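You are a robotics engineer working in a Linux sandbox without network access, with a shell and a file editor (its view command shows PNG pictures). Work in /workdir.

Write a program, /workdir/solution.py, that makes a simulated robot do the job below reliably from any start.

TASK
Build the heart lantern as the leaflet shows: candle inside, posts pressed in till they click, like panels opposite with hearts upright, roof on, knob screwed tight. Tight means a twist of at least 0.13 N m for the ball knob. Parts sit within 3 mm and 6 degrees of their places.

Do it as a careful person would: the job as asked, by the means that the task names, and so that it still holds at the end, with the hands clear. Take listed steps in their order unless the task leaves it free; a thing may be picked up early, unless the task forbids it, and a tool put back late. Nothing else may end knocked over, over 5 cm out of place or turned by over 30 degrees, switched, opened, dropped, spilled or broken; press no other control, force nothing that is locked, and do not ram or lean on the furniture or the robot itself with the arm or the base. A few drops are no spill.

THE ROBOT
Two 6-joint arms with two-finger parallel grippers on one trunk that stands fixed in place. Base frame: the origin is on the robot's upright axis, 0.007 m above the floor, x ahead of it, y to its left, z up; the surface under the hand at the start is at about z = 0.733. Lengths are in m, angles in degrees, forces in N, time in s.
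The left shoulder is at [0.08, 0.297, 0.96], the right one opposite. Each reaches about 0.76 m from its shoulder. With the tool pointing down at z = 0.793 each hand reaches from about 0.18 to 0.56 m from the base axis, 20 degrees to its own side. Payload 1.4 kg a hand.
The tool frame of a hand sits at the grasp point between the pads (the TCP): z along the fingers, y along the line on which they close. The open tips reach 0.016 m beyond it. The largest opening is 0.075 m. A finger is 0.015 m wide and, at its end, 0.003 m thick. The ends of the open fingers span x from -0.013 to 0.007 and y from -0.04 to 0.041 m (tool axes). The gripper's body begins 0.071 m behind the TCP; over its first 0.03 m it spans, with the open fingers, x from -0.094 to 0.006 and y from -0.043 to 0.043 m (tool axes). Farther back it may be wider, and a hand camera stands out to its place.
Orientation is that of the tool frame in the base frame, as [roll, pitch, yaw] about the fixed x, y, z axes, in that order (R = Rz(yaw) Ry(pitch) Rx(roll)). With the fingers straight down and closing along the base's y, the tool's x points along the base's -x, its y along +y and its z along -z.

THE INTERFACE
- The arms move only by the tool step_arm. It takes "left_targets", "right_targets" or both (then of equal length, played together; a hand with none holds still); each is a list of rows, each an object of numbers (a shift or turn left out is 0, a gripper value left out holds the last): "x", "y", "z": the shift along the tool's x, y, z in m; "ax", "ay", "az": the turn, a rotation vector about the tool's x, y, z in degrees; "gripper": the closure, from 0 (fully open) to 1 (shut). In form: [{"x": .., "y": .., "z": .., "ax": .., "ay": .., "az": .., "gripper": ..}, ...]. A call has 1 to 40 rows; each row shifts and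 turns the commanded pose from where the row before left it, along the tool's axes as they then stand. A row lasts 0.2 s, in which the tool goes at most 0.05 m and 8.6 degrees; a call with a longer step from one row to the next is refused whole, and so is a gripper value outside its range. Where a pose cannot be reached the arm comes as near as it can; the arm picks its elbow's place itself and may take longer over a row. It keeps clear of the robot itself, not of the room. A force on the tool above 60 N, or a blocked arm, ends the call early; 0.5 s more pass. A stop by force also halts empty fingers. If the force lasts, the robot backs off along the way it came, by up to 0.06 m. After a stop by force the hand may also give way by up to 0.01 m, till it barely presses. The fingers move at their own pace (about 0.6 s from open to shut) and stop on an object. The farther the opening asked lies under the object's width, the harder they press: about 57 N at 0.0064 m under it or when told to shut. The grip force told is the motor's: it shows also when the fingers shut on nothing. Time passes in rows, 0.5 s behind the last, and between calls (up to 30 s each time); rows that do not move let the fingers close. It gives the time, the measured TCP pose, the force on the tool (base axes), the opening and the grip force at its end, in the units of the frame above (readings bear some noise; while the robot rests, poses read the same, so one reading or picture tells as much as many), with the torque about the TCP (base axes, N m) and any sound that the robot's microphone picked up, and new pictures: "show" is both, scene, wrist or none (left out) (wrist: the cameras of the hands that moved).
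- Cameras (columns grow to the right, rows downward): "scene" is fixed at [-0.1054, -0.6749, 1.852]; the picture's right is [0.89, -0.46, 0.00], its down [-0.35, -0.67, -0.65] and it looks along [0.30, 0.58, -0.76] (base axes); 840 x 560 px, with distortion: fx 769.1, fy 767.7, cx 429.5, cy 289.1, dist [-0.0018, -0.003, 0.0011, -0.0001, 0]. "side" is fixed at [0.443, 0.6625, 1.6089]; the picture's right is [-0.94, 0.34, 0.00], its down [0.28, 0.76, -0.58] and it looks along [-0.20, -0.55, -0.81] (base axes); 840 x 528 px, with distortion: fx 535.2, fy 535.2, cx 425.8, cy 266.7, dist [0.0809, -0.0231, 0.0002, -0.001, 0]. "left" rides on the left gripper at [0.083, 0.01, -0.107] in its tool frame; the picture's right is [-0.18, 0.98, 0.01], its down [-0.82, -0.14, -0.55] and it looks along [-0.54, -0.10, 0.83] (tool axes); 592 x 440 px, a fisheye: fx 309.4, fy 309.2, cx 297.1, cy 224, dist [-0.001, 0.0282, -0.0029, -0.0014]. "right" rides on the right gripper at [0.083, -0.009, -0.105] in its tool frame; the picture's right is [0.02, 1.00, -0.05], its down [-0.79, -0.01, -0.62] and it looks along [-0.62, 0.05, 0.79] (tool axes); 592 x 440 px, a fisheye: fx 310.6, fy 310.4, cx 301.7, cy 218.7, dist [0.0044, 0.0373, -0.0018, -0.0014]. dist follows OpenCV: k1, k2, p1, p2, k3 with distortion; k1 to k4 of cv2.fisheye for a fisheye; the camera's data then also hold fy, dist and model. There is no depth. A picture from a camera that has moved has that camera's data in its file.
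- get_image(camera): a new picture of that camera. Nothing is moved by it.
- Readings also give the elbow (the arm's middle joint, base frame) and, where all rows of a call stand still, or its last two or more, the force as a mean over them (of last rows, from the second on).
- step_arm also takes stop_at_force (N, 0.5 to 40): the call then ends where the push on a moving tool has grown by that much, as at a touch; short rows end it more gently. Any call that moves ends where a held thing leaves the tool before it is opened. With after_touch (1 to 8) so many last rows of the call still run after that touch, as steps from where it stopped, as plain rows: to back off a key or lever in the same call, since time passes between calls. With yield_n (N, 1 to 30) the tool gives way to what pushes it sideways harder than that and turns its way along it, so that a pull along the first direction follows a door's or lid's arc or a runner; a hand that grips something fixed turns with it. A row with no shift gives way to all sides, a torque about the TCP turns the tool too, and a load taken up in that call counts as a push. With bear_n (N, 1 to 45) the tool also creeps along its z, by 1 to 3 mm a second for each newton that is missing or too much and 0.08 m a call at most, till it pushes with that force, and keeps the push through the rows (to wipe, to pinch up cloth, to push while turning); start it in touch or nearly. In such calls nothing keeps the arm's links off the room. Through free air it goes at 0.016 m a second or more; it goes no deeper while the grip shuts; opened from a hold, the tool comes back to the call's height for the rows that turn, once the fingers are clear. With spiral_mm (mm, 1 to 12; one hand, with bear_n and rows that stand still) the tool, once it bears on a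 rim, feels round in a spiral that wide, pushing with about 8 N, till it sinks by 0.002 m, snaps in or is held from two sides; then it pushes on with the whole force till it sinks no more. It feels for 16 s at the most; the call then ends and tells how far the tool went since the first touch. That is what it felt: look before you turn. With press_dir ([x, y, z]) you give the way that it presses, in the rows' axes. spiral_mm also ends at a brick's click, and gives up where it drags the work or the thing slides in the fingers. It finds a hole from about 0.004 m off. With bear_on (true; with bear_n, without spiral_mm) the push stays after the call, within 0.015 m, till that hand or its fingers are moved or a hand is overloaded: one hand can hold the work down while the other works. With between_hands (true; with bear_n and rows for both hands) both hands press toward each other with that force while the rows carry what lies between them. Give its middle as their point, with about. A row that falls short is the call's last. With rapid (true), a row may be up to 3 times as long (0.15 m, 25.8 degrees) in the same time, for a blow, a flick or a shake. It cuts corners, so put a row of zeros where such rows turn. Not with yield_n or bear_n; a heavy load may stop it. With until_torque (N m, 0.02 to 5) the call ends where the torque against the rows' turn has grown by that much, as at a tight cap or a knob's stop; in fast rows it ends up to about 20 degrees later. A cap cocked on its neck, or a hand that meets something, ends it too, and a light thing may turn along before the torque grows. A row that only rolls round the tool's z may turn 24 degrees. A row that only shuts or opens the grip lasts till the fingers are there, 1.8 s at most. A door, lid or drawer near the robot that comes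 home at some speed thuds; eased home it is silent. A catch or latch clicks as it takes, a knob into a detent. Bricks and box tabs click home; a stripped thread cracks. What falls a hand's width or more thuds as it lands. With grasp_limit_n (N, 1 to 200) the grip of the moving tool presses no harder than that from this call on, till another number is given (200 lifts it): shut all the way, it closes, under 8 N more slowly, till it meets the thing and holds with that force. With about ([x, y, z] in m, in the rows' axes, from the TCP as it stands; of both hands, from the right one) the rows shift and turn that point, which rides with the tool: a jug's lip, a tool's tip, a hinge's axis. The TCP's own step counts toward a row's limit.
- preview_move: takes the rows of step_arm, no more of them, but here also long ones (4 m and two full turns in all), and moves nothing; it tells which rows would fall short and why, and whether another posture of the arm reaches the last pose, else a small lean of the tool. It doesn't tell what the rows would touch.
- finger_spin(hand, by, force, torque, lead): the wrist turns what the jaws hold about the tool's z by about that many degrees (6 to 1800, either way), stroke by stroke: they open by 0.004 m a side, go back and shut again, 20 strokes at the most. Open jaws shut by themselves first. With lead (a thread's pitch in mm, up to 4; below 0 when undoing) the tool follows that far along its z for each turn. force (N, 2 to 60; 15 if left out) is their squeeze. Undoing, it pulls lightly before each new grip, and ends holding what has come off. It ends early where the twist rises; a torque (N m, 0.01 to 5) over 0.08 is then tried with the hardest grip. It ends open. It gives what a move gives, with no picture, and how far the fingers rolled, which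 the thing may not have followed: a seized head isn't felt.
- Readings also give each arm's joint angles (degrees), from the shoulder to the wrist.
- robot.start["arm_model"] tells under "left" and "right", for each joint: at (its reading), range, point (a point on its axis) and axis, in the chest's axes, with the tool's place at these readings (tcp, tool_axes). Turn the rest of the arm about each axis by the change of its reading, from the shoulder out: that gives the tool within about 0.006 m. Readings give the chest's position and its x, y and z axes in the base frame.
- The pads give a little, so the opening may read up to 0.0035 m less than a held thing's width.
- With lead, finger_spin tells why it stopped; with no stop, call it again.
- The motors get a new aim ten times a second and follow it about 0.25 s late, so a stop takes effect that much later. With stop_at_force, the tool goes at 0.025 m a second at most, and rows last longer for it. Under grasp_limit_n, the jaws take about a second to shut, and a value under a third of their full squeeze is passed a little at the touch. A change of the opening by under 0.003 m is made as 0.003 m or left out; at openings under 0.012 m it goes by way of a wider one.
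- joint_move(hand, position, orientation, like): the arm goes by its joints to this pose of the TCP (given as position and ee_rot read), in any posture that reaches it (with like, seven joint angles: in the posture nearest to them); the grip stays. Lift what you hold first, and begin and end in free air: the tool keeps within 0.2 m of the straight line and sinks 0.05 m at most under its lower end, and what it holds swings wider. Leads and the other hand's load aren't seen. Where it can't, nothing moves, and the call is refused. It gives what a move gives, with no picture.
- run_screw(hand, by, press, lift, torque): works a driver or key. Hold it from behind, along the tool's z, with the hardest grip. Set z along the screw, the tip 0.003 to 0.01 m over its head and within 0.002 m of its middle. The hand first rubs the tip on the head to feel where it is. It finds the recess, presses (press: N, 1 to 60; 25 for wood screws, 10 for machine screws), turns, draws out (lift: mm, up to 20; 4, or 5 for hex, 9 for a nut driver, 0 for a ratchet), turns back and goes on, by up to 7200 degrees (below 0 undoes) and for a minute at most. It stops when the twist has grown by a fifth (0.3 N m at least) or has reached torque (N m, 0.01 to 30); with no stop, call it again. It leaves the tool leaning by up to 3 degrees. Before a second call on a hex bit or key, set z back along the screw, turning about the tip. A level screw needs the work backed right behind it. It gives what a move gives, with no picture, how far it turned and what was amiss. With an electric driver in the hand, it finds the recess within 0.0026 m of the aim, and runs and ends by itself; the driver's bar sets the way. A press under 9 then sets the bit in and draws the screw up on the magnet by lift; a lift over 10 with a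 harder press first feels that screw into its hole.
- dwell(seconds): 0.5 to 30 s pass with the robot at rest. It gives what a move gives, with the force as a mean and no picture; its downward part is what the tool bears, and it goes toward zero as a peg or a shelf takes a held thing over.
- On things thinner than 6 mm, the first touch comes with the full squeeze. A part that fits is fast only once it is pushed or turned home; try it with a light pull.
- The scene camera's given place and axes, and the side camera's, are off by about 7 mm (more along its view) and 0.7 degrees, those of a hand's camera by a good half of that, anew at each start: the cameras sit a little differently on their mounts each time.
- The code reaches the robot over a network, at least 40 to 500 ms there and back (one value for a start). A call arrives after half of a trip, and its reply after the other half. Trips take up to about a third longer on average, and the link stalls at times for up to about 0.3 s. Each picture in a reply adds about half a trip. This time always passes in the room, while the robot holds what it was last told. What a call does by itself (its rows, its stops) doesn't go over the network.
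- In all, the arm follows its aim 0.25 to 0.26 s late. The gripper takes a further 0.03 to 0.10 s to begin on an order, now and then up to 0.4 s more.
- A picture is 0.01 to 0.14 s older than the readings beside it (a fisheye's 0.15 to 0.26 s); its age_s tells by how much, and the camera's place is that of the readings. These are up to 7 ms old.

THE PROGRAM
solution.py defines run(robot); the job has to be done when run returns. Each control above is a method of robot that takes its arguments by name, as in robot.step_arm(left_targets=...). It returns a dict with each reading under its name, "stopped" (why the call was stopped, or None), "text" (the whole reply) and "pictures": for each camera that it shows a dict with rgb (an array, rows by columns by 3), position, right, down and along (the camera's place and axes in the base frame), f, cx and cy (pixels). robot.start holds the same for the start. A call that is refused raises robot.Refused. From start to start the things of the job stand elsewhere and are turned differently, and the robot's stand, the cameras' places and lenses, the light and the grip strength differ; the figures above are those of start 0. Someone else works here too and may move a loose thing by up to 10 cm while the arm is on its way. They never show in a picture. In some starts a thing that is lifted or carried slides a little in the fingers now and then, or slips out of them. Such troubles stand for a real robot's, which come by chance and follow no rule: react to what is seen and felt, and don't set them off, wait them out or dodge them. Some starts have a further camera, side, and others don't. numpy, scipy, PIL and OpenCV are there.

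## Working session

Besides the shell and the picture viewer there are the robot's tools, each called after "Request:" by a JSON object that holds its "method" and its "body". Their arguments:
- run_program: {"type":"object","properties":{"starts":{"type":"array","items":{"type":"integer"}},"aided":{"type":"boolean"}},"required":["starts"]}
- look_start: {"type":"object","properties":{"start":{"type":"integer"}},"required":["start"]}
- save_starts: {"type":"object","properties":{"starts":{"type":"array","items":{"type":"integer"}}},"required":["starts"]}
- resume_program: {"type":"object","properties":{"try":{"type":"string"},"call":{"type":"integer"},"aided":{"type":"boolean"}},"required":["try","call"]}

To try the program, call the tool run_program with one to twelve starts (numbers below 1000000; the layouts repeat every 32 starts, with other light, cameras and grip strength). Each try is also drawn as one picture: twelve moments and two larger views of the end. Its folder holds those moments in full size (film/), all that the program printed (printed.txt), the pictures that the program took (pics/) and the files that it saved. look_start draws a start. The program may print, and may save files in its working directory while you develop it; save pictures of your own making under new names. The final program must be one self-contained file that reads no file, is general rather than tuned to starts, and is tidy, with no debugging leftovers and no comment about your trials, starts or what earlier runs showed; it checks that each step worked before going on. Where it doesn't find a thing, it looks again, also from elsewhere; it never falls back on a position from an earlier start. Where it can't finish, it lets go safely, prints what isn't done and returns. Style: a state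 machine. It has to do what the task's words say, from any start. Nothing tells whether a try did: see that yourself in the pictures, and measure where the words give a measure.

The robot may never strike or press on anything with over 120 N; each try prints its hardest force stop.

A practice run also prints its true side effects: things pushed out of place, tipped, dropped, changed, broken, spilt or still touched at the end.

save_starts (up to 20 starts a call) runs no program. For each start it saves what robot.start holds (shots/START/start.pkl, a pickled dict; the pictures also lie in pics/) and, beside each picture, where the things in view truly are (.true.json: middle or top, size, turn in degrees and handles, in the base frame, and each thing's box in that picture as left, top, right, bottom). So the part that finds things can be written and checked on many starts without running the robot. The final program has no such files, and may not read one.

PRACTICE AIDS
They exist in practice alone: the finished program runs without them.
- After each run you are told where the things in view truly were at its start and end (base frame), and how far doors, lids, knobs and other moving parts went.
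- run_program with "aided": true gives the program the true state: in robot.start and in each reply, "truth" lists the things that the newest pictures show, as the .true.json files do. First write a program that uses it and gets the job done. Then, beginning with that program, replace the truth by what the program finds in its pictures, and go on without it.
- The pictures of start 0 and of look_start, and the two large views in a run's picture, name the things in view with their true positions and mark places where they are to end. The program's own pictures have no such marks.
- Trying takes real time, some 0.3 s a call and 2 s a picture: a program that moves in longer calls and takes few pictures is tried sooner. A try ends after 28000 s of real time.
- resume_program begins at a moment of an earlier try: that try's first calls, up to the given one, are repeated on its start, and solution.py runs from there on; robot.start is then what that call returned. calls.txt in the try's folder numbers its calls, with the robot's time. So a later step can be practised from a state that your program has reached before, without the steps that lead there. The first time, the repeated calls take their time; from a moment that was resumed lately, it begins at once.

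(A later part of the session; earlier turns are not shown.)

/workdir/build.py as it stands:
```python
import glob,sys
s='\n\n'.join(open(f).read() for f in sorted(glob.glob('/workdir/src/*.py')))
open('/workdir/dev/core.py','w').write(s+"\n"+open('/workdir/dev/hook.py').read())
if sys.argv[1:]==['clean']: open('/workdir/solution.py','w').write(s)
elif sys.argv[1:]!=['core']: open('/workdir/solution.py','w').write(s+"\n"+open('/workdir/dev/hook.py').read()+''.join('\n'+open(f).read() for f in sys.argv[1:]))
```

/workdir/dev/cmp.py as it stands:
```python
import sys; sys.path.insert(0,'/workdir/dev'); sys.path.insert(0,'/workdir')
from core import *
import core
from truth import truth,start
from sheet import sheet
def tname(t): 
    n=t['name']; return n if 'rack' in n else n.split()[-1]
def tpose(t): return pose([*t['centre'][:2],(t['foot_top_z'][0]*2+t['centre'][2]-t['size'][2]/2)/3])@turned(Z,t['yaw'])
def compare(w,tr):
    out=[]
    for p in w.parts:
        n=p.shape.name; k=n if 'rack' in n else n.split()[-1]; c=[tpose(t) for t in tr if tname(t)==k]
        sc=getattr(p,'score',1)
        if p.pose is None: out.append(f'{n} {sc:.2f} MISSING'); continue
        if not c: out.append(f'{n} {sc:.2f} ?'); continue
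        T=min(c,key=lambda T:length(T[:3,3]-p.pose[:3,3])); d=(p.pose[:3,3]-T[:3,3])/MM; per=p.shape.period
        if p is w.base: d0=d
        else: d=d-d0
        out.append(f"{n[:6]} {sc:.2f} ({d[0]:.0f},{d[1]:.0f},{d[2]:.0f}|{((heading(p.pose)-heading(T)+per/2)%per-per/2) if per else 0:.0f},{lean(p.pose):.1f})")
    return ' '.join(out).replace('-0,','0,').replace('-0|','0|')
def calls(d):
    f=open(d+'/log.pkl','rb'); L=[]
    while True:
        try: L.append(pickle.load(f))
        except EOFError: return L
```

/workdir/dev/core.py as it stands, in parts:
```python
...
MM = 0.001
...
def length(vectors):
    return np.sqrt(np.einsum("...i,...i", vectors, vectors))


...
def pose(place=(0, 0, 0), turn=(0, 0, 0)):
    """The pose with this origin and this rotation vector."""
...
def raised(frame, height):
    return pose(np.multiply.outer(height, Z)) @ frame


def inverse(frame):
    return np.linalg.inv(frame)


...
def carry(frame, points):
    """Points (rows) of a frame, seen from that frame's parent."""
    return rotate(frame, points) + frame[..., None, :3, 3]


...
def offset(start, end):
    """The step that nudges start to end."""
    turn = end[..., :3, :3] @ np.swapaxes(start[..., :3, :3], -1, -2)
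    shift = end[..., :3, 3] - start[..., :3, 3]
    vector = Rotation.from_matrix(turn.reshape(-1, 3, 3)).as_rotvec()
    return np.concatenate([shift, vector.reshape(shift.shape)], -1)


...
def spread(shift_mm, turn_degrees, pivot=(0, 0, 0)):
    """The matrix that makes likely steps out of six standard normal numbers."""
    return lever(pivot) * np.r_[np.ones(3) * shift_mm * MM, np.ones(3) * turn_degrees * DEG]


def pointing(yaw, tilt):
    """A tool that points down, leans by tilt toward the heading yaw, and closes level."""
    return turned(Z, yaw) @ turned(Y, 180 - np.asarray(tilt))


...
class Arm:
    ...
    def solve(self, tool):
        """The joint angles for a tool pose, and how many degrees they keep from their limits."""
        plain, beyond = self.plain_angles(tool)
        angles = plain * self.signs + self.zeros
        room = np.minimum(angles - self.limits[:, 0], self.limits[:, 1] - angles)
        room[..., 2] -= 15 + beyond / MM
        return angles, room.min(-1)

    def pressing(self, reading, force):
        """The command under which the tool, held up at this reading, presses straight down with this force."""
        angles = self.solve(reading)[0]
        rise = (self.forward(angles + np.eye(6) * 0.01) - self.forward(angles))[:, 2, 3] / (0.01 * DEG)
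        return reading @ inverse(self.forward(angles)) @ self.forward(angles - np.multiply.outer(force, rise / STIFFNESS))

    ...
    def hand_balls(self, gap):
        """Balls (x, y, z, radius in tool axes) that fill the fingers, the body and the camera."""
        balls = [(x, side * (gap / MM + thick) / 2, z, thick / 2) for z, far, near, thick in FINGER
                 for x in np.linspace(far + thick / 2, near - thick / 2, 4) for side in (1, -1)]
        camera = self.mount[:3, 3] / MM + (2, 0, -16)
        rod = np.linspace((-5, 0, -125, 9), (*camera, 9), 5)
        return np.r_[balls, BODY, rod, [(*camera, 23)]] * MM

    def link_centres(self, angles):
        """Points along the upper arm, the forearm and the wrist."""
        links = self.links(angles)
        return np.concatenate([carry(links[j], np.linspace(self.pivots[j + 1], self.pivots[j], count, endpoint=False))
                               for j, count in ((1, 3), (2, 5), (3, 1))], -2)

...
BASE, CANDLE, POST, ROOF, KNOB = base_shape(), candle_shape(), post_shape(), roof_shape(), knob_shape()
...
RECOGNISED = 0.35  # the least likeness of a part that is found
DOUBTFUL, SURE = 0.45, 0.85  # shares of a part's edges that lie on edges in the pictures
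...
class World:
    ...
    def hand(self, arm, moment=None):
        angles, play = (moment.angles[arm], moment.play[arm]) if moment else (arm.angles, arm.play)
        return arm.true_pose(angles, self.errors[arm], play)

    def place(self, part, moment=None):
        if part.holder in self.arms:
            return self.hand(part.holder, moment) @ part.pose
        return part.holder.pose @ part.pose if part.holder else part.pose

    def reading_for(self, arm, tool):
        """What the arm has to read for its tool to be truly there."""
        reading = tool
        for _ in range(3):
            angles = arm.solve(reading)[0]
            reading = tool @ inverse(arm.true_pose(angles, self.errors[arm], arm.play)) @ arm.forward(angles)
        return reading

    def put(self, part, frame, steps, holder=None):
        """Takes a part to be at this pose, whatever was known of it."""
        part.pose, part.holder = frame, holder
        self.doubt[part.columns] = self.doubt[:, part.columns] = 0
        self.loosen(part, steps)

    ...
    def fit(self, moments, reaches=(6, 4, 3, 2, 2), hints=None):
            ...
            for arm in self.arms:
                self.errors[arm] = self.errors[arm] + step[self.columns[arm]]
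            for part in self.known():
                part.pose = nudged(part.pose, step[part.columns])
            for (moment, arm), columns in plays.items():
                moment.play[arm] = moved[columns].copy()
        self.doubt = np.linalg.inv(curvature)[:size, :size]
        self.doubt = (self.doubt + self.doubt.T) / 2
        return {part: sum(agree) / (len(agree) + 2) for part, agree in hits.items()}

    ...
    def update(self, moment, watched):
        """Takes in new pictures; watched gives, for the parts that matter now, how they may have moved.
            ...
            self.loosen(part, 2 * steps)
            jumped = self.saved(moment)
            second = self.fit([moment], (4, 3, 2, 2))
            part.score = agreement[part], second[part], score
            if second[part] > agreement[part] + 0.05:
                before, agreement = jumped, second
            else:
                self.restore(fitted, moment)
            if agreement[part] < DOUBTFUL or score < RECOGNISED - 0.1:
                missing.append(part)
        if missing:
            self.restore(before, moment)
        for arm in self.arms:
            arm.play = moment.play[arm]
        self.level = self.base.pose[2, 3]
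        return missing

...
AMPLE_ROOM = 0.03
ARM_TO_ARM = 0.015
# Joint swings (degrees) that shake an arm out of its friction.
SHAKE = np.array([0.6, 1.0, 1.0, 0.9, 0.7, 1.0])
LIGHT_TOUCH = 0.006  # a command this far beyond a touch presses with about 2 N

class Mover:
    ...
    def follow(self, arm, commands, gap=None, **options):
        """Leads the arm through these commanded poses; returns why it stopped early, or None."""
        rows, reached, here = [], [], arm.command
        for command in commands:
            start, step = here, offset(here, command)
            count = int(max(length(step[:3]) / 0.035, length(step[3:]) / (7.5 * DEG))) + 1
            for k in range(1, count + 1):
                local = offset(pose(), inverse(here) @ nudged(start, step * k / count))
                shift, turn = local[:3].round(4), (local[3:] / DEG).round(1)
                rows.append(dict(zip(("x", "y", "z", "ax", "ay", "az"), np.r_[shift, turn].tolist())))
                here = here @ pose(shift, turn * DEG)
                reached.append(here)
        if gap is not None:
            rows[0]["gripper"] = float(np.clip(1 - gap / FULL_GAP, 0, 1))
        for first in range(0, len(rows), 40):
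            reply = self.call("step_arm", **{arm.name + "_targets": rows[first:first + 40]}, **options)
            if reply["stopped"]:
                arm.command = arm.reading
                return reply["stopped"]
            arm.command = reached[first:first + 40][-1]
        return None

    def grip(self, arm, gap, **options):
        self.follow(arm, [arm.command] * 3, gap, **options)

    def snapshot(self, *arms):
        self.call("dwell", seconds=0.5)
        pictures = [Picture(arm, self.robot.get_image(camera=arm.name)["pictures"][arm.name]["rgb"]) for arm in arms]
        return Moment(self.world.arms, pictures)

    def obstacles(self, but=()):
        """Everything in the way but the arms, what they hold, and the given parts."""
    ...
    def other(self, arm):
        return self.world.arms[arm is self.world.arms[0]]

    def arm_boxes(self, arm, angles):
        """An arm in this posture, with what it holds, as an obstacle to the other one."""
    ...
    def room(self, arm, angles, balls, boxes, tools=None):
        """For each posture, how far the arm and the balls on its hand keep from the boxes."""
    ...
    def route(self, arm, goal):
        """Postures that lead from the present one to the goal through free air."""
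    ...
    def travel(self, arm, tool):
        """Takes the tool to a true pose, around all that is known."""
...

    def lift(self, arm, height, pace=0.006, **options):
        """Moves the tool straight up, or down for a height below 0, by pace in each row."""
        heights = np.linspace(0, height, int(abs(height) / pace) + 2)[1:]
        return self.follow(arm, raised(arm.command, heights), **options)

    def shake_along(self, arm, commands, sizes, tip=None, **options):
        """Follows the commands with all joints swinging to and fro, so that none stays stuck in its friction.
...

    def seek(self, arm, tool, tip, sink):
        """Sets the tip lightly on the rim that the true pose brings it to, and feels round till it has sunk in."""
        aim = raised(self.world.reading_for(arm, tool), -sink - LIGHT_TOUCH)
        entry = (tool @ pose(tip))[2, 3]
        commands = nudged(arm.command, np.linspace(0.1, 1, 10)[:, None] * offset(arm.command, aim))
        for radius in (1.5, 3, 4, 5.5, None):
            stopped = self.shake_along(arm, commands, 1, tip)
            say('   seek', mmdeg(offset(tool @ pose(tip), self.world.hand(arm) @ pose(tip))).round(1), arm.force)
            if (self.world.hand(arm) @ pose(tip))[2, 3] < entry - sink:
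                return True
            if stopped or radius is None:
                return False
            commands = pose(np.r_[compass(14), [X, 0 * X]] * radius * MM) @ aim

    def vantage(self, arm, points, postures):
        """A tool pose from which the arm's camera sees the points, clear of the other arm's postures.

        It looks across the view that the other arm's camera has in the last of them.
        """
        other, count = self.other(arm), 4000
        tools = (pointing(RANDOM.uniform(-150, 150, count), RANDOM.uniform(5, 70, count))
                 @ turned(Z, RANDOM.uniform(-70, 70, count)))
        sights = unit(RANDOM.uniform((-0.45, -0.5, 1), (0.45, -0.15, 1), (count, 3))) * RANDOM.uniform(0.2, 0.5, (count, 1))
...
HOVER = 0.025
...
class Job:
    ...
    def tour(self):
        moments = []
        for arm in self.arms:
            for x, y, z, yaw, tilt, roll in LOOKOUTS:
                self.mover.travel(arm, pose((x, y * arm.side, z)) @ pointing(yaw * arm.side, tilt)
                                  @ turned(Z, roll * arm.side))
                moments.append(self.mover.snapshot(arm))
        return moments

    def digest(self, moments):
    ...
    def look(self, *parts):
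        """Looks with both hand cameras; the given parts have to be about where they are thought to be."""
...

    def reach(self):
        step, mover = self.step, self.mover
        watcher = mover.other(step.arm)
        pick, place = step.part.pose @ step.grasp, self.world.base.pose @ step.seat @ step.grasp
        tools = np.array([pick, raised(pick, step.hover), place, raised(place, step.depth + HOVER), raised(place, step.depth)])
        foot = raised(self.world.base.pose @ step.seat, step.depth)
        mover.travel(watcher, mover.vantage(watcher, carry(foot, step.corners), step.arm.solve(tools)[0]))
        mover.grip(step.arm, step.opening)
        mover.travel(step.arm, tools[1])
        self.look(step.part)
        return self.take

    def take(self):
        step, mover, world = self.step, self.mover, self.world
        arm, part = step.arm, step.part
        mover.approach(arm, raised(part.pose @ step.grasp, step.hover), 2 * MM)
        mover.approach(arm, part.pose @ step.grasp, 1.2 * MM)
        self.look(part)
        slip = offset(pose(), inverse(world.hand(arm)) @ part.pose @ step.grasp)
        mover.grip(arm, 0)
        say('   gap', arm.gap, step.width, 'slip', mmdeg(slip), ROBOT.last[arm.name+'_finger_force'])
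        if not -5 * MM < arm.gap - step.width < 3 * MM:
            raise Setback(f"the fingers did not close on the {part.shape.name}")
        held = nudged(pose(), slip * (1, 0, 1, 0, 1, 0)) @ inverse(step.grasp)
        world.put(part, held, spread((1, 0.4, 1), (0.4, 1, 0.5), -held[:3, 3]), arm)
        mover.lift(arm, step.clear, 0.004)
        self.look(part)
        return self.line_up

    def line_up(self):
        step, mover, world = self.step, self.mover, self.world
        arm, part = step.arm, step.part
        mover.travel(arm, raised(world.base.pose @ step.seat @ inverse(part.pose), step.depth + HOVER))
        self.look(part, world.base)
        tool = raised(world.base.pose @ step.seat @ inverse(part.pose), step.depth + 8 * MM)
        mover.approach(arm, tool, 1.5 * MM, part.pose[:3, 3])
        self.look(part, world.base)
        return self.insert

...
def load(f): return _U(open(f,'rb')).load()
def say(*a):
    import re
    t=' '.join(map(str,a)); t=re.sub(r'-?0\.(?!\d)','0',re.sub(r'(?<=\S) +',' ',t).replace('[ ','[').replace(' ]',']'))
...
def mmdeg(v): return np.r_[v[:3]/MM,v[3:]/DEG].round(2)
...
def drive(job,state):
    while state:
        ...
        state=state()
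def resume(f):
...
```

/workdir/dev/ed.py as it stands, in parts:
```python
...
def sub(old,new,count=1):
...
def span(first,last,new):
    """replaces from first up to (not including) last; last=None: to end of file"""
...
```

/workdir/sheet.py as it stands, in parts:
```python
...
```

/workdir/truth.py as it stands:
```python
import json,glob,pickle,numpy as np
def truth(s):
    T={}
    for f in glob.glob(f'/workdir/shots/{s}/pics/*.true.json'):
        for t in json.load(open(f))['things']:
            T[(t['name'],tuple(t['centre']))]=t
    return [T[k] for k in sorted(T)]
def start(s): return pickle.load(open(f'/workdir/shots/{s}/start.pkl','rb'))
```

```bash
cd /workdir && grep -E "PLAN|PECK|sits|down|SOUND|STOP|Setback" runs/015_start26/dbg.txt | cut -c1-130
```

```text
48 PLAN candle left seat 0 tilt 15 0.0
76 PECK 3 1 2 0 [-1.1 0.4 -4.5 0.3]
77     down [-0.6 1.6 1.1 0.4 -0.2 -0.2] lag [2.8 -0.9 7.1 -0.2 -1. -0.3] [-1.5 1.3 4.2] [-0.04 -0.05 0.02] 0.0409
83    sits [-0.43 1.26 1.48 0.58 -0.18 -0.11]
83 PLAN post right seat 2 tilt 25 -0.54
109 PECK 2 1.0 2 0 [-0.9 0.6 -4.2 0]
114 PECK 3.5 0.5 2 0 [-0.4 -2.2 -6.7 -0.1]
119 PECK 2 1.0 12 0 [-1.4 0.1 -4.1 0.2]
124 PECK 3.5 0.5 12 0 [-0.6 -1.3 -7.3 0]
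129 PECK 2 0.5 12 0 [-0.7 -0.8 -4.1 -0.2]
134 PECK 2 0.5 2 0 [-1.1 0.6 -4.1 0]
142 PECK 3.5 1.0 2 9 [-0.8 -2.4 -1. 0.2] [-2.1 -0.9 -0.6 0] [-2. -2. -0.7 -0.1] [-1.6 -2.6 -0.7 0.1]
147 PECK 3.5 1.0 12 0 [-1. -0.5 -8.7 -0.4]
152 PECK 3 1 2 0 [-0.3 -1. -7.6 -0.2]
153 SOUND heard: snap
153     down [0.2 -0.8 -0.6 -0.3 0 -0.1] lag [5.7 5.2 8.9 1.3 -1.4 -0.1] [-0.3 -0.2 2.9] [-0.05 0.14 -0.07] 0.0178
166    sits [0.11 0.06 0.05 -0.04 -0.21 -0.57]
166 PLAN post right seat 3 tilt 30 -0.55
196 PECK 2 1.0 2 0 [-2.1 -0.4 -9.2 -0.2]
204 PECK 3.5 1.0 12 9 [-0.9 -2.7 -1.1 0.2] [-2.7 -1. -0.8 0.2] [-2.8 -2. -0.7 0.5] [-3.6 -2.9 -1.4 -0.1]
209 PECK 3.5 0.5 12 0 [-1.6 -0.2 -10.3 0]
214 PECK 3.5 1.0 2 0 [-1.3 -1.3 -8.6 0]
222 PECK 2 0.5 2 9 [-2.5 -2. -0.9 0] [-2.7 -2.9 -0.6 -0.1] [-3.2 -2.5 -0.8 0.4] [-4.1 -2.5 -1.4 0.3]
227 PECK 3.5 0.5 2 0 [-3.2 -0.4 -8.7 -0.2]
235 PECK 2 0.5 12 9 [-1.6 -1.9 -0.4 0.2] [-1. -2.5 -0.2 -0.3] [-4.6 -1.7 -0.3 0.2] [-4.2 -4.1 -1.1 0.2]
240 PECK 2 1.0 12 0 [-2.2 0.2 -7.1 0.2]
245 PECK 3 1 2 0 [-2.1 -0.8 -8.1 0]
246     down [-1.8 -0.4 0.4 -0.2 0.2 0.1] lag [5.2 5.4 13.1 1.4 -1.7 0] [-1.3 -1.5 3.1] [0.03 0.07 0.01] 0.0178
248 SOUND heard: snap
254    sits [-0.24 0.16 -0.08 0 -0.08 0.63]
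254 PLAN post right seat 1 tilt 40 -20.35
286 PECK 2 0.5 2 9 [-2.4 -1.6 -1. 0] [-1.9 -1.8 -0.9 0] [-0.6 -3.4 -0.7 -0.2] [-1.5 -2.5 -0.6 0]
291 PECK 3.5 1.0 2 0 [-0.7 -2.8 -8.6 0.3]
296 PECK 3.5 0.5 2 0 [-0.1 -3.1 -8.8 0.1]
301 PECK 2 1.0 2 0 [1. -2.5 -6. 0.3]
309 PECK 3.5 1.0 12 9 [-0.2 -1.8 -1.3 -0.1] [1.4 -3.4 -1.2 0] [1.1 -3.5 -1.2 -0.2] [0.4 -3. -1.2 -0.4]
314 PECK 2 0.5 12 0 [-0.2 -0.8 -6.1 0]
319 PECK 3.5 0.5 12 0 [-0.2 -1.9 -7.2 0.4]
324 PECK 2 1.0 12 0 [-0.1 -1.5 -5.7 0.5]
329 PECK 3 1 2 0 [-0.9 -0.4 -8.2 0.2]
330     down [0.5 -1. 0.5 -0.1 0 0] lag [4.6 7.2 13.6 2.4 -1.2 0.3] [-0.5 -0.1 2.8] [-0.06 0.01 -0.07] 0.0178
333 SOUND heard: snap
339    sits [0.04 0.15 -0.21 0.1 0.02 0.3]
339 PLAN post left seat 0 tilt 40 -3.47
366 PECK 2 0.5 2 1 [-1.4 -0.1 -1.7 0.2] [-1.5 0.1 -4.7 0.3]
373 PECK 2 1.0 12 2 [-2.4 2.7 -0.6 -0.2] [-2.2 2.3 -0.5 -0.3] [-1.3 -0.4 -4.8 0.4]
378 PECK 2 0.5 12 0 [-0.9 0.8 -4.2 0]
384 PECK 2 1.0 2 1 [-0.6 1.3 -2.1 0] [-1.3 1.9 -4.8 0.2]
392 PECK 3.5 1.0 12 9 [-2.4 -1.2 -0.1 -0.2] [-2.1 -0.3 -0.3 0.2] [-2. -0.8 -0.4 -0.3] [-2.4 -1.2 -0.4 -0.3]
397 PECK 3.5 1.0 2 0 [-1.6 0 -5.9 0.3]
402 PECK 3.5 0.5 12 0 [-1.5 0.4 -6.4 0.4]
407 PECK 3.5 0.5 2 0 [-1.5 0.3 -5.4 0.2]
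412 PECK 3 1 2 0 [-1.8 0 -4.8 0.2]
413     down [-0.9 0.3 0.8 0.2 0.2 -0.2] lag [8. -2.7 9.8 -0.4 -2.1 0] [0.7 0.1 2.3] [0.03 0.03 -0.05] 0.0178
416 SOUND heard: snap
422    sits [-0.07 0.17 -0.04 -0.2 0.01 -0.72]
422 PLAN pink panel left seat 0 tilt 15 -1.72
449 PECK 2 0.5 2 0 [-1.3 1. -5.6 0.1]
454 PECK 3.5 1.0 12 0 [-1.1 1.3 -7.8 0]
459 PECK 3.5 1.0 2 0 [-1.1 0.5 -9.2 0.4]
464 PECK 2 0.5 12 0 [-2. -0.8 -3.4 -0.1]
469 PECK 3.5 0.5 2 0 [-1.6 -0.1 -8.7 0]
474 PECK 2 1.0 2 0 [-2. -0.6 -4.6 0.4]
479 PECK 3.5 0.5 12 0 [-1.6 0.8 -8.3 0.1]
484 PECK 2 1.0 12 0 [-1.6 0.8 -3.9 -0.1]
489 PECK 3 1 2 0 [-0.8 1.3 -6.7 0.1]
490     down [0.1 0.1 0 -0.1 -0.2 0] lag [2.8 -1.4 5.4 -0.5 -1. -0.1] [-0.1 -0.8 2.2] [-0.01 0.08 0.06] 0.0031
496    sits [-0.04 0.05 -0.49 0 -0.13 -0.27]
496 PLAN grey panel left seat 1 tilt 20 -0.11
524 PECK 3.5 1.0 2 0 [-0.7 1.9 -7.6 0.4]
529 PECK 2 1.0 2 0 [-1.3 1.2 -4.6 -0.3]
534 PECK 3.5 0.5 2 0 [-0.7 1.3 -7.2 0]
539 PECK 3.5 1.0 12 0 [-0.3 2.4 -8.2 0]
544 PECK 2 0.5 12 0 [-0.7 1.4 -4.2 0.1]
549 PECK 3.5 0.5 12 0 [-0.7 0.8 -8.2 -0.1]
554 PECK 2 1.0 12 0 [-0.7 0.7 -5.3 -0.1]
559 PECK 2 0.5 2 0 [-1.4 0.4 -5.1 -0.1]
564 PECK 3 1 2 0 [-0.2 2. -8.6 -0.1]
565     down [0.4 1.2 -0.1 0.2 0.1 0] lag [4. -2.2 5.6 -0.7 -0.9 0] [3.9 -2.3 2.5] [0.12 -0.01 -0.06] 0.0031
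571    sits [0.3 0.27 0.01 -0.42 -0.16 -0.3]
571 PLAN pink panel left seat 2 tilt 25 -0.13
599 PECK 2 0.5 2 0 [-2.3 -0.3 -4.4 0]
604 PECK 2 0.5 12 0 [-1.1 0.6 -4.6 0.3]
609 PECK 3.5 0.5 2 0 [-1.7 -0.1 -10.6 -0.1]
614 PECK 2 1.0 12 0 [-0.4 0.5 -6.4 0.2]
619 PECK 3.5 0.5 12 0 [-1.7 0 -8.8 0.2]
624 PECK 3.5 1.0 12 0 [-1.3 0.5 -11.5 0.3]
629 PECK 3.5 1.0 2 0 [-1.4 0.1 -10.1 0.4]
634 PECK 2 1.0 2 0 [-1.7 0.2 -6. 0.1]
639 PECK 3 1 2 0 [-2.2 -0.4 -8.1 -0.1]
640     down [-1.6 -0.5 -1. 0 0.4 0.2] lag [3.6 -3. 6.7 -0.7 -1. 0.2] [-2.9 0.8 1.1] [0.03 -0.06 -0.03] 0.0031
    self.look(part,world.base); say(' sits',mmdeg(offset(step.seat,part.pose)))
    raise Setback(f"the {missing[0].shape.name} is not where it was")
<run_path>.Setback: the base is not where it was
```

```bash
cd /workdir
cat > /tmp/e.py <<'E'
from ed import *
sub("LIGHT_TOUCH = 0.006  # a command this far beyond a touch presses with about 2 N","LIGHT_TOUCH = 2.5  # N")
span("    def seek(self","    def vantage",'''    def slide(self, arm, tool, tip, force=0.0):
        """Slides what the arm holds straight up or down to a true pose, and bears on it there with the force."""
        height = (self.world.hand(arm) - tool)[2, 3]
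        way = self.world.reading_for(arm, raised(tool, np.linspace(height, 0, int(abs(height) / 0.005) + 6)))
        if force:
            way = np.r_[way, arm.pressing(way[-1], np.linspace(0, force, 7)[1:])]
        self.shake_along(arm, way, 0.8, tip)

''')
sub('''        return {part: sum(agree) / (len(agree) + 2) for part, agree in hits.items()}''',
'''        hits[self.base] += [hit for part in self.parts if part.holder is self.base for hit in hits[part]]
        return {part: sum(agree) / (len(agree) + 2) for part, agree in hits.items()}''')
sub("if agreement[part] < DOUBTFUL or score < RECOGNISED - 0.1:","if agreement[part] < DOUBTFUL or (part is not self.base and score < RECOGNISED - 0.1):")
E
PYTHONPATH=dev python3 /tmp/e.py
cat > dev/x1.py <<'E'
def insert(self):
    step,mover,world=self.step,self.mover,self.world; arm,part=step.arm,step.part
    def rep(t): say('   ',t,mmdeg(offset(world.base.pose@step.seat,world.place(part))).round(1),'lag',mmdeg(offset(arm.command,arm.reading)).round(1),arm.force,arm.torque,arm.gap)
    if part.shape is STOPAT: return None
    aside=np.zeros(3); mover.text=''
    for k in range(8):
        final=world.base.pose@step.seat@inverse(part.pose); tip=part.pose[:3,3]
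        mover.slide(arm,pose(aside)@raised(final,step.depth-2.5*MM),tip,LIGHT_TOUCH)
        miss=offset(raised(world.base.pose@step.seat,step.depth),world.place(part)); say('PECK',mmdeg(miss).round(1))
        if miss[2]<-2.5*MM: break
        aside-=0.4*miss[:3]*(1,1,0)
        mover.slide(arm,raised(final,step.depth+8*MM),tip)
        self.look(part,world.base)
    else: return None
    mover.slide(arm,final,tip,LIGHT_TOUCH); rep('down')
    T=arm.reading; f0=2.5
    if part.shape is POST:
        for f in (7,10,13,16,20,25,30):
            if 'snap' in mover.text: break
            mover.follow(arm,arm.pressing(T,np.linspace(f0,f,4)[1:])); f0=f
    mover.follow(arm,arm.pressing(T,np.linspace(f0,0.5,6)[1:])); rep('back')
    world.put(part,inverse(world.base.pose)@world.place(part),spread(1,1),world.base); part.seat=step.number
    mover.grip(arm,step.opening); mover.lift(arm,step.hover+.01)
    self.look(part,world.base); say('   sits',mmdeg(offset(step.seat,part.pose)))
    return self.choose
Job.insert=insert
STOPAT=ROOF
def _run(robot):
    job=Job(robot); drive(job,job.survey)
E
python3 build.py dev/x1.py
```

```text
(no output)
```

Request:
{"method": "run_program", "body": {"starts": [26]}}

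```text
start 26: the program ran to its end; ended at 546 s after 305 calls; force stops 0; side effects: none; picture: runs/016_start26/film.png
truly, at the start (base frame, m): lantern base middle [0.405, 0.092, 0.755], turned 102.0 degrees; flameless candle middle [0.345, 0.518, 0.779], turned 23.0 degrees; lantern panel middle [0.387, 0.451, 0.803], turned 15.0 degrees; lantern panel middle [0.395, 0.399, 0.803], turned -165.0 degrees; lantern panel middle [0.421, 0.299, 0.803], turned -165.0 degrees; lantern panel middle [0.398, 0.371, 0.803], turned -171.0 degrees; lantern roof middle [0.384, -0.123, 0.775], turned 100.0 degrees; lantern post middle [0.6, 0.031, 0.811], turned 89.0 degrees; lantern post middle [0.599, -0.025, 0.811], turned 89.0 degrees; lantern post middle [0.598, -0.081, 0.811], turned 95.0 degrees; lantern post middle [0.596, -0.138, 0.811], turned 175.0 degrees; ball knob middle [0.257, 0.246, 0.754], turned 53.0 degrees; lantern project board middle [0.43, 0.144, 0.736], turned -76.0 degrees; panel rack middle [0.402, 0.374, 0.754], turned -75.0 degrees; post rack middle [0.598, -0.053, 0.751], turned -91.0 degrees; lantern leaflet middle [0.757, 0.205, 0.861], turned -78.0 degrees
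truly, at the end (base frame, m): lantern base middle [0.404, 0.091, 0.755], turned 102.0 degrees; flameless candle middle [0.403, 0.091, 0.802], turned 29.0 degrees; lantern panel middle [0.387, 0.451, 0.803], turned 15.0 degrees; lantern panel middle [0.395, 0.137, 0.818], turned -168.0 degrees; lantern panel middle [0.421, 0.299, 0.803], turned -165.0 degrees; lantern panel middle [0.357, 0.082, 0.818], turned 102.0 degrees; lantern roof middle [0.384, -0.123, 0.775], turned 100.0 degrees; lantern post middle [0.44, 0.147, 0.814], turned 102.0 degrees; lantern post middle [0.348, 0.127, 0.814], turned -168.0 degrees; lantern post middle [0.459, 0.055, 0.814], turned 101.0 degrees; lantern post middle [0.368, 0.036, 0.814], turned -168.0 degrees; ball knob middle [0.257, 0.246, 0.754], turned 53.0 degrees; lantern project board middle [0.43, 0.144, 0.736], turned -76.0 degrees; post rack middle [0.593, -0.056, 0.751], turned -91.0 degrees; panel rack middle [0.402, 0.374, 0.754], turned -75.0 degrees; lantern leaflet middle [0.757, 0.205, 0.861], turned -78.0 degrees
ive
    state=state()
  File "solution.py", line 1360, in reach
    mover.travel(watcher, mover.vantage(watcher, carry(foot, step.corners), step.arm.solve(tools)[0]))
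    ~~~~~~~~~~~~^^^^^^^^^^^^^^^^^^^^^^^^^^^^^^^^^^^^^^^^^^^^^^^^^^^^^^^^^^^^^^^^^^^^^^^^^^^^^^^^^^^^^^
  File "solution.py", line 1097, in travel
    for first, second in itertools.pairwise(self.route(arm, goal)):
                                            ~~~~~~~~~~^^^^^^^^^^^
  File "solution.py", line 1089, in route
    raise Setback(f"the {arm.name} arm finds no free way")
<run_path>.Setback: the right arm finds no free way
```

```bash
cd /workdir && grep -E "PLAN|PECK|sits|SOUND|STOP|Setback" runs/016_start26/dbg.txt | cut -c1-130; tail -n 16 runs/016_start26/dbg.txt | cut -c1-150
```

```text
48 PLAN candle left seat 0 tilt 15 0.0
74 PECK [-0.2 1.8 -4.7 0.2 0.4 0.1]
81    sits [-0.52 0.64 1.35 0.52 -0.29 -0.44]
81 PLAN post right seat 3 tilt 30 -0.61
110 PECK [1.1 0.7 -1. 0.1 -0.3 0.1]
115 PECK [-1.6 0.2 -9.6 0.2 0.3 -0.3]
118 SOUND heard: snap
124    sits [-0.09 0.19 -0.05 0.03 -0.27 0.01]
124 PLAN post right seat 2 tilt 25 -3.13
152 PECK [-0.8 -0.6 -8.6 -0.2 0.2 -0.1]
155 SOUND heard: snap
161    sits [0.1 -0.01 -0.07 -0.03 -0.15 -0.03]
161 PLAN post right seat 1 tilt 40 -2.7
190 PECK [0.9 -1.7 -8. -0.6 -0.2 0.1]
194 SOUND heard: snap
200    sits [-0.01 -0.23 -0.06 -0.21 0.01 0.17]
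200 PLAN post right seat 0 tilt 45 -2.68
229 PECK [-1.2 -0.7 -7.7 -0.1 0.5 0]
233 SOUND heard: snap
239    sits [-0.11 -0.18 -0.05 -0.08 0 0.36]
239 PLAN pink panel left seat 0 tilt 15 -1.11
266 PECK [-1.4 -0.5 -7.4 0.1 0.4 0]
273    sits [0.86 -0.37 -0.36 -0.22 -0.02 0.12]
273 PLAN grey panel left seat 1 tilt 20 -0.1
298 PECK [-0.3 1.6 -8.8 0.5 0.3 0.1]
305    sits [0.22 0.32 -0.19 -0.3 0 -1.03]
305 PLAN pink panel left seat 2 tilt 25 -0.12
    raise Setback(f"the {arm.name} arm finds no free way")
<run_path>.Setback: the right arm finds no free way
         ~~~~~~~~~~^^^^^^^
  File "solution.py", line 1497, in _run
    job=Job(robot); drive(job,job.survey)
                    ~~~~~^^^^^^^^^^^^^^^^
  File "solution.py", line 1465, in drive
    state=state()
  File "solution.py", line 1360, in reach
    mover.travel(watcher, mover.vantage(watcher, carry(foot, step.corners), step.arm.solve(tools)[0]))
    ~~~~~~~~~~~~^^^^^^^^^^^^^^^^^^^^^^^^^^^^^^^^^^^^^^^^^^^^^^^^^^^^^^^^^^^^^^^^^^^^^^^^^^^^^^^^^^^^^^
  File "solution.py", line 1097, in travel
    for first, second in itertools.pairwise(self.route(arm, goal)):
                                            ~~~~~~~~~~^^^^^^^^^^^
  File "solution.py", line 1089, in route
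    raise Setback(f"the {arm.name} arm finds no free way")
<run_path>.Setback: the right arm finds no free way
```

```bash
cd /workdir && export OMP_NUM_THREADS=1 OPENBLAS_NUM_THREADS=1 && cat > t22.py <<'E'
import sys,re; sys.path.insert(0,'/workdir/dev')
from cmp import *
core.say=print
j=load('runs/016_start26/st/305_reach.pkl'); step,mover,w=j.step,j.mover,j.world
watcher = mover.other(step.arm)
pick, place = step.part.pose @ step.grasp, w.base.pose @ step.seat @ step.grasp
tools = np.array([pick, raised(pick, step.hover), place, raised(place, step.depth + HOVER), raised(place, step.depth)])
foot = raised(w.base.pose @ step.seat, step.depth)
print(watcher.angles,step.arm.angles,watcher.limits.T)
for k in range(5):
    T=mover.vantage(watcher, carry(foot, step.corners), step.arm.solve(tools)[0]); g=watcher.solve(w.reading_for(watcher,T))[0]; t=time.time()
    try: r=mover.route(watcher,g); print(len(r),end=' ')
    except Setback as e: print('FAIL',end=' ')
    print(g.round(),T[:3,3],round(time.time()-t,2),mover.room(watcher,np.array([watcher.angles,g]),watcher.hand_balls(watcher.gap),mover.obstacles()+mover.arm_boxes(step.arm,step.arm.angles))*1000)
E
python3 t22.py
```

```text
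[ 71.9   11.72 105.83  51.89 129.98  99.92] [ 32.75  19.99  96.99  53.44  74.17 -43.38] [[-148.  -88.    2.  -88.    2. -118.]
 [ 173.  118.  175.   88.  178.  118.]]
3 [ 21.  39.  69.  53.  57. -26.] [ 0.48 -0.06  0.92] 0.34 [30. 30.]
4 [21. 54. 48. 65. 58. -3.] [ 0.49 -0.05  0.9 ] 0.37 [30. 30.]
3 [26. 29. 76. 61. 83. 36.] [ 0.43 -0.08  0.95] 0.23 [30. 30.]
3 [20. 14. 99. 30. 69.  4.] [ 0.46 -0.1   0.96] 0.17 [30. 30.]
4 [14. 40. 70. 50. 52. -3.] [ 0.5  -0.1   0.92] 0.52 [30. 30.]
```

```bash
cd /workdir && cat > /tmp/e.py <<'E'
from ed import *
sub('''    def lift(self''','''    def rest(self, arm):
        """Takes the arm up and out to its own side."""
        self.travel(arm, pose((0.26, 0.42 * arm.side, 1.02)) @ pointing(30 * arm.side, 15))

    def lift(self''')
sub('''        mover.travel(watcher, mover.vantage''','''        mover.rest(step.arm)
        mover.travel(watcher, mover.vantage''')
E
PYTHONPATH=dev python3 /tmp/e.py
sed -i 's/^    return self.choose/    mover.rest(arm); return self.choose/' dev/x1.py
cat dev/x1.py > dev/x3.py; cat >> dev/x3.py <<'E'
def _run(robot):
    job=resume('/workdir/runs/016_start26/st/305_reach.pkl'); drive(job,job.reach)
E
python3 build.py dev/x3.py
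```

```text
(no output)
```

Request:
{"method": "resume_program", "body": {"try": "016_start26", "call": 305}}

```text
start 26: the program ran to its end; ended at 781 s after 107 calls; force stops 0; side effects: none; picture: runs/017_start26/film.png
truly, at the start (base frame, m): lantern base middle [0.405, 0.092, 0.755], turned 102.0 degrees; flameless candle middle [0.345, 0.518, 0.779], turned 23.0 degrees; lantern panel middle [0.387, 0.451, 0.803], turned 15.0 degrees; lantern panel middle [0.395, 0.399, 0.803], turned -165.0 degrees; lantern panel middle [0.421, 0.299, 0.803], turned -165.0 degrees; lantern panel middle [0.398, 0.371, 0.803], turned -171.0 degrees; lantern roof middle [0.384, -0.123, 0.775], turned 100.0 degrees; lantern post middle [0.6, 0.031, 0.811], turned 89.0 degrees; lantern post middle [0.599, -0.025, 0.811], turned 89.0 degrees; lantern post middle [0.598, -0.081, 0.811], turned 95.0 degrees; lantern post middle [0.596, -0.138, 0.811], turned 175.0 degrees; ball knob middle [0.257, 0.246, 0.754], turned 53.0 degrees; lantern project board middle [0.43, 0.144, 0.736], turned -76.0 degrees; panel rack middle [0.402, 0.374, 0.754], turned -75.0 degrees; post rack middle [0.598, -0.053, 0.751], turned -91.0 degrees; lantern leaflet middle [0.757, 0.205, 0.861], turned -78.0 degrees
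truly, at the end (base frame, m): lantern base middle [0.404, 0.091, 0.755], turned 102.0 degrees; flameless candle middle [0.403, 0.091, 0.802], turned 29.0 degrees; lantern panel middle [0.449, 0.102, 0.818], turned -78.0 degrees; lantern panel middle [0.395, 0.137, 0.818], turned -168.0 degrees; lantern panel middle [0.412, 0.046, 0.818], turned -168.0 degrees; lantern panel middle [0.357, 0.082, 0.818], turned 102.0 degrees; lantern roof middle [0.384, -0.123, 0.775], turned 100.0 degrees; lantern post middle [0.44, 0.147, 0.814], turned 102.0 degrees; lantern post middle [0.348, 0.127, 0.814], turned -168.0 degrees; lantern post middle [0.459, 0.055, 0.814], turned 101.0 degrees; lantern post middle [0.368, 0.036, 0.814], turned -168.0 degrees; ball knob middle [0.257, 0.246, 0.754], turned 53.0 degrees; post rack middle [0.593, -0.056, 0.751], turned -91.0 degrees; lantern project board middle [0.43, 0.144, 0.736], turned -76.0 degrees; lantern leaflet middle [0.757, 0.205, 0.861], turned -78.0 degrees; panel rack middle [0.402, 0.374, 0.754], turned -75.0 degrees
Traceback (most recent call last):
  File "solution.py", line 1456, in run
    try: _G['_run'](ROBOT)
         ~~~~~~~~~~^^^^^^^
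  File "solution.py", line 1504, in _run
    job=resume('/workdir/runs/016_start26/st/305_reach.pkl'); drive(job,job.reach)
                                                              ~~~~~^^^^^^^^^^^^^^^
  File "solution.py", line 1470, in drive
    state=state()
  File "solution.py", line 1381, in take
    raise Setback(f"the fingers did not close on the {part.shape.name}")
<run_path>.Setback: the fingers did not close on the roof
```

```bash
cd /workdir && d=$(ls -dt runs/* | head -1); echo $d; grep -E "PLAN|PECK|sits|SOUND|STOP|Setback" $d/dbg.txt | cut -c1-130; tail -n 16 $d/dbg.txt | cut -c1-150; head -3 $d/calls.txt; tail -2 $d/calls.txt
```

```text
runs/017_start26
337 PECK [-1.2 0.4 -11.3 0.3 0.7 0.3]
344    sits [-0.81 0.88 -0.12 0.19 -0.08 0.48]
345 PLAN grey panel left seat 3 tilt 30 -0.12
376 PECK [1.6 0.8 -0.3 0 -0.4 0.2]
381 PECK [-0.9 0.6 -9.7 0.5 0.4 0]
388    sits [0.5 0.75 0.31 -0.14 -0.17 -0.86]
389 PLAN roof left seat 0 tilt 25 -0.06
    raise Setback(f"the fingers did not close on the {part.shape.name}")
<run_path>.Setback: the fingers did not close on the roof
408    approach 5 [-32.6 -95.4 -57.8 -0.4 -4.3 -7.4]
411   look roof [0.97 0] [0.1 0.1 -0.1 0 -0.1 -0.1] 
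412    gap 0.0 0.03373463857460014 slip [76.77 -82.6 31.39 4.07 -4. 6.02] 41.0
412 Traceback (most recent call last):
  File "solution.py", line 1456, in run
    try: _G['_run'](ROBOT)
         ~~~~~~~~~~^^^^^^^
  File "solution.py", line 1504, in _run
    job=resume('/workdir/runs/016_start26/st/305_reach.pkl'); drive(job,job.reach)
                                                              ~~~~~^^^^^^^^^^^^^^^
  File "solution.py", line 1470, in drive
    state=state()
  File "solution.py", line 1381, in take
    raise Setback(f"the fingers did not close on the {part.shape.name}")
<run_path>.Setback: the fingers did not close on the roof

1 2.7 s step_arm
2 3.9 s dwell
3 4.1 s get_image
411 778.7 s get_image
412 780.8 s step_arm
```

```bash
cd /workdir && export OMP_NUM_THREADS=1 OPENBLAS_NUM_THREADS=1 && python3 - <<'E'
import sys,re; sys.path.insert(0,'/workdir/dev')
from cmp import *
L=calls('runs/017_start26')
for n in range(390,398):
    name,k,r=L[n-305]
    if name=='step_arm': print(n,list(k),len(list(k.values())[0]),r['left_position'],r['left_joint angles'],r['right_position'],r['right_elbow'],[l for l in r['text'].split('\n') if not l.startswith(('left_','right_','chest','time'))])
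print(L[394-305][2].keys())
E
```

```text
390 ['left_targets'] 2 [0.2621, 0.41, 1.0182] [-29.2, -8.9, 0.0, 103.1, 74.9, 89.1, -0.1] [0.3144, 0.0791, 0.9135] [0.105, -0.1848, 1.203] ["left joints allow a turn about the tool's z of: [120.0, -120.0]"]
391 ['right_targets'] 29 [0.2621, 0.41, 1.0182] [-29.2, -8.9, 0.0, 103.1, 74.9, 89.1, -0.1] [0.5153, -0.1186, 1.0582] [0.1969, -0.276, 1.1949] ["right joints allow a turn about the tool's z of: [190.0, -40.0]"]
392 ['left_targets'] 3 [0.2612, 0.4099, 1.0182] [-29.3, -9.1, 0.0, 103.3, 74.9, 89.1, 0.0] [0.5156, -0.1188, 1.0572] [0.1981, -0.2759, 1.1949] ["left joints allow a turn about the tool's z of: [120.0, -120.0]"]
393 ['left_targets'] 33 [0.422, -0.0173, 0.8971] [42.9, 53.4, 0.0, 44.7, 76.6, 107.3, 56.2] [0.5156, -0.1188, 1.0572] [0.1981, -0.2759, 1.1949] ['left hand out of reach, approached as far as the arm can: row 28 (row 28: the arm would meet the other arm; short by 0.008 m and 1.0 degrees)', "left joints allow a turn about the tool's z of: [0.0, -60.0]"]
397 ['left_targets'] 1 [0.4219, -0.0173, 0.8974] [43.0, 53.4, 0.0, 44.8, 76.5, 107.3, 56.2] [0.5156, -0.1188, 1.0572] [0.1981, -0.2759, 1.1949] ["left joints allow a turn about the tool's z of: [0.0, -60.0]"]
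dict_keys(['stopped', 'text', 'time_s', 'left_position', 'left_ee_rot', 'left_wrist_force', 'left_mean force', 'left_moment', 'left_finger_gap', 'left_finger_force', 'left_joint angles', 'left_elbow', 'right_position', 'right_ee_rot', 'right_wrist_force', 'right_mean force', 'right_moment', 'right_finger_gap', 'right_finger_force', 'right_joint angles', 'right_elbow', 'chest position', 'chest axes', 'pictures'])
```

View /workdir/runs/017_start26/film.png

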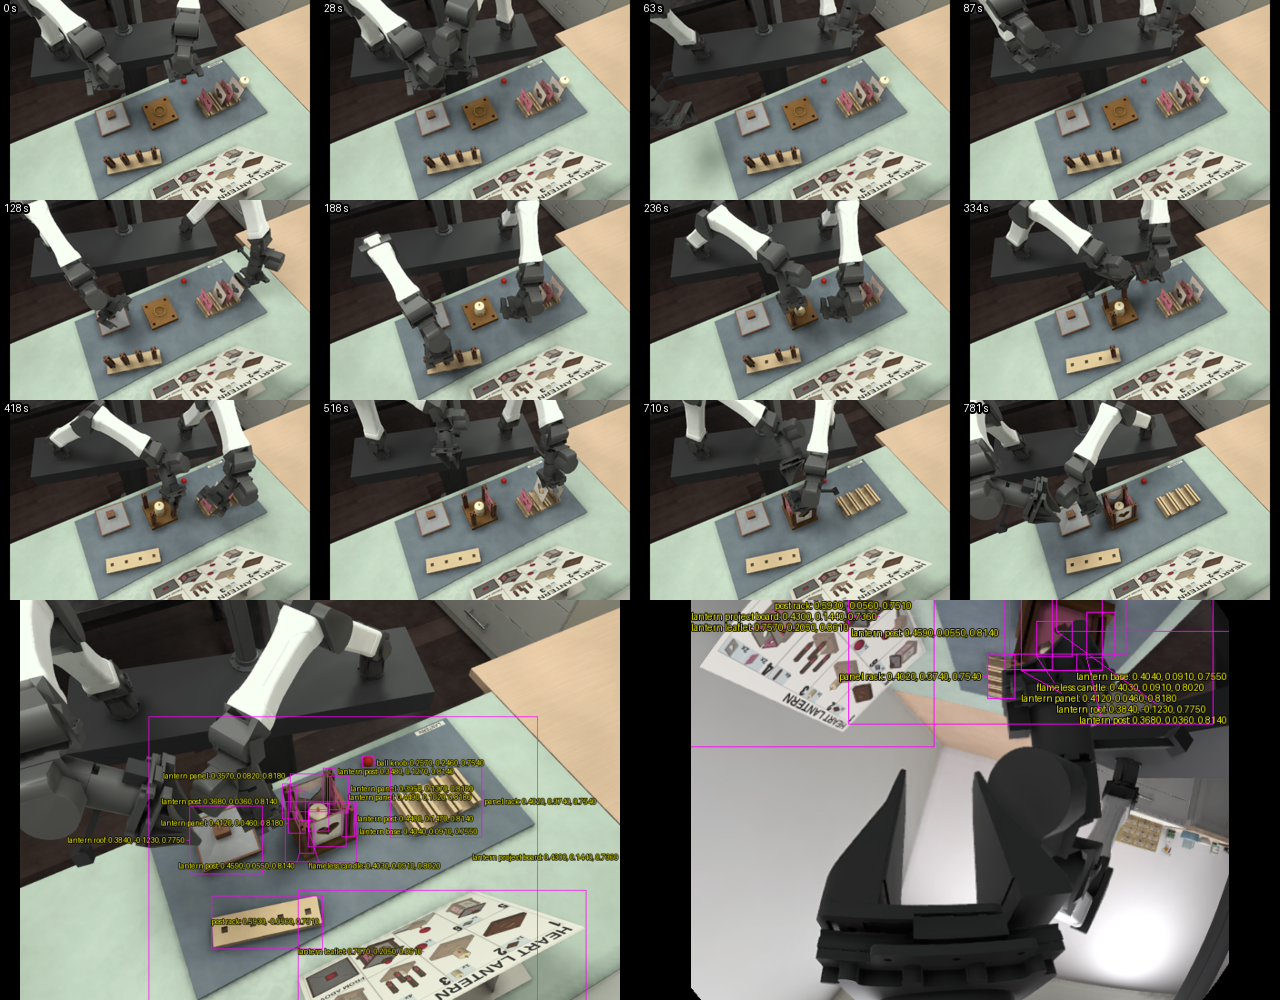

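```bash
cd /workdir
export OMP_NUM_THREADS=1 OPENBLAS_NUM_THREADS=1 && python3 - <<'E'
import sys,re; sys.path.insert(0,'/workdir/dev')
from cmp import *
import glob
j=load(sorted(glob.glob('runs/017_start26/st/*take.pkl'))[-1]); m=j.mover; l,r=j.arms
core.AMPLE_ROOM=.3
print(m.room(l,l.angles[None],l.hand_balls(l.gap),m.arm_boxes(r,r.angles)), m.room(r,r.angles[None],r.hand_balls(r.gap),m.arm_boxes(l,l.angles)))
A=np.r_[l.link_centres(l.angles),carry(l.reading,l.hand_balls(l.gap)[:,:3])]; B=np.r_[r.link_centres(r.angles),carry(r.reading,r.hand_balls(r.gap)[:,:3])]
D=length(A[:,None]-B); i,k=np.unravel_index(D.argmin(),D.shape); print(i,k,len(A),D.min(),A[i],B[k]); print(l.link_centres(l.angles),l.wrist,l.lengths, r.angles)
L=calls('runs/017_start26')
for n in range(397,404):
    name,k,rr=L[n-305]; print(n,len(k['left_targets']),rr['left_position'],[x[:200] for x in rr['text'].split('\n') if 'reach' in x])
E
```

```text
[0.03] [0.03]
80 9 105 0.06670033657029913 [ 0.48 -0.05  1.02] [ 0.5  -0.1   1.05]
[[ 0.23  0.14  1.12]
 [ 0.18  0.19  1.06]
 [ 0.13  0.24  1.01]
 [ 0.41 -0.03  1.14]
 [ 0.38  0.    1.14]
 [ 0.34  0.04  1.13]
 [ 0.3   0.07  1.13]
 [ 0.27  0.11  1.12]
 [ 0.42 -0.03  1.07]] [-0.04 -0.   -0.17] [0.02 0.26 0.25 0.07] [  9.75  27.    64.62  58.38  39.67 -70.49]
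397 1 [0.4219, -0.0173, 0.8974] []
398 15 [0.4263, -0.016, 0.8985] []
399 15 [0.4263, -0.0154, 0.8984] []
400 15 [0.4269, -0.0174, 0.8994] []
401 15 [0.4244, -0.0167, 0.8967] []
402 15 [0.4272, -0.0154, 0.8996] []
403 6 [0.4245, -0.0171, 0.8552] []
```

```bash
cd /workdir && cat > /tmp/e.py <<'E'
from ed import *
sub("ARM_TO_ARM = 0.015","ARM_TO_ARM = 0.04")
sub('''            if reply["stopped"]:
                arm.command = arm.reading
                return reply["stopped"]
''','''            if reply["stopped"] or "out of reach" in reply["text"]:
                arm.command = arm.reading
                return reply["stopped"] or "out of reach"
''')
span('''    def reach(self):''','''    def take(self)''','''    def reach(self):
        step, mover = self.step, self.mover
        mover.grip(step.arm, step.opening)
        mover.travel(step.arm, raised(step.part.pose @ step.grasp, step.hover))
        self.look(step.part)
        return self.take

''')
sub('''        mover.travel(arm, raised(world.base.pose @ step.seat @ inverse(part.pose), step.depth + HOVER))
''','''        entry, watcher = raised(world.base.pose @ step.seat, step.depth), mover.other(arm)
        tools = raised(entry @ inverse(part.pose), np.array([HOVER, -step.depth, 0]))
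        mover.travel(arm, tools[0])
        mover.travel(watcher, mover.vantage(watcher, carry(entry, step.corners), arm.solve(tools)[0]))
''')
sub('''                moments.append(self.mover.snapshot(arm))
''','''                moments.append(self.mover.snapshot(arm))
            self.mover.rest(arm)
''')
E
PYTHONPATH=dev python3 /tmp/e.py
sed -i 's/^    mover.rest(arm); return self.choose/    mover.rest(mover.other(arm)); mover.rest(arm); return self.choose/' dev/x1.py
cat dev/x1.py > dev/x3.py; cat >> dev/x3.py <<'E'
def _run(robot):
    job=resume('/workdir/runs/017_start26/st/389_choose.pkl'); job.mover.rest(job.arms[1]); drive(job,job.choose)
    m,w=job.mover,job.world; arm=job.step.arm; o=m.other(arm); part=job.step.part
    m.rest(o); m.lift(arm,.03)
    m.travel(arm,pose((.42,0.0,1.08))@pointing(-60*arm.side,65))
    m.travel(o,pose((.42,.2*o.side,1.0))@pointing(-65*o.side,72)); w.update(m.snapshot(*job.arms),{})
E
python3 build.py dev/x3.py
```

```text
(no output)
```

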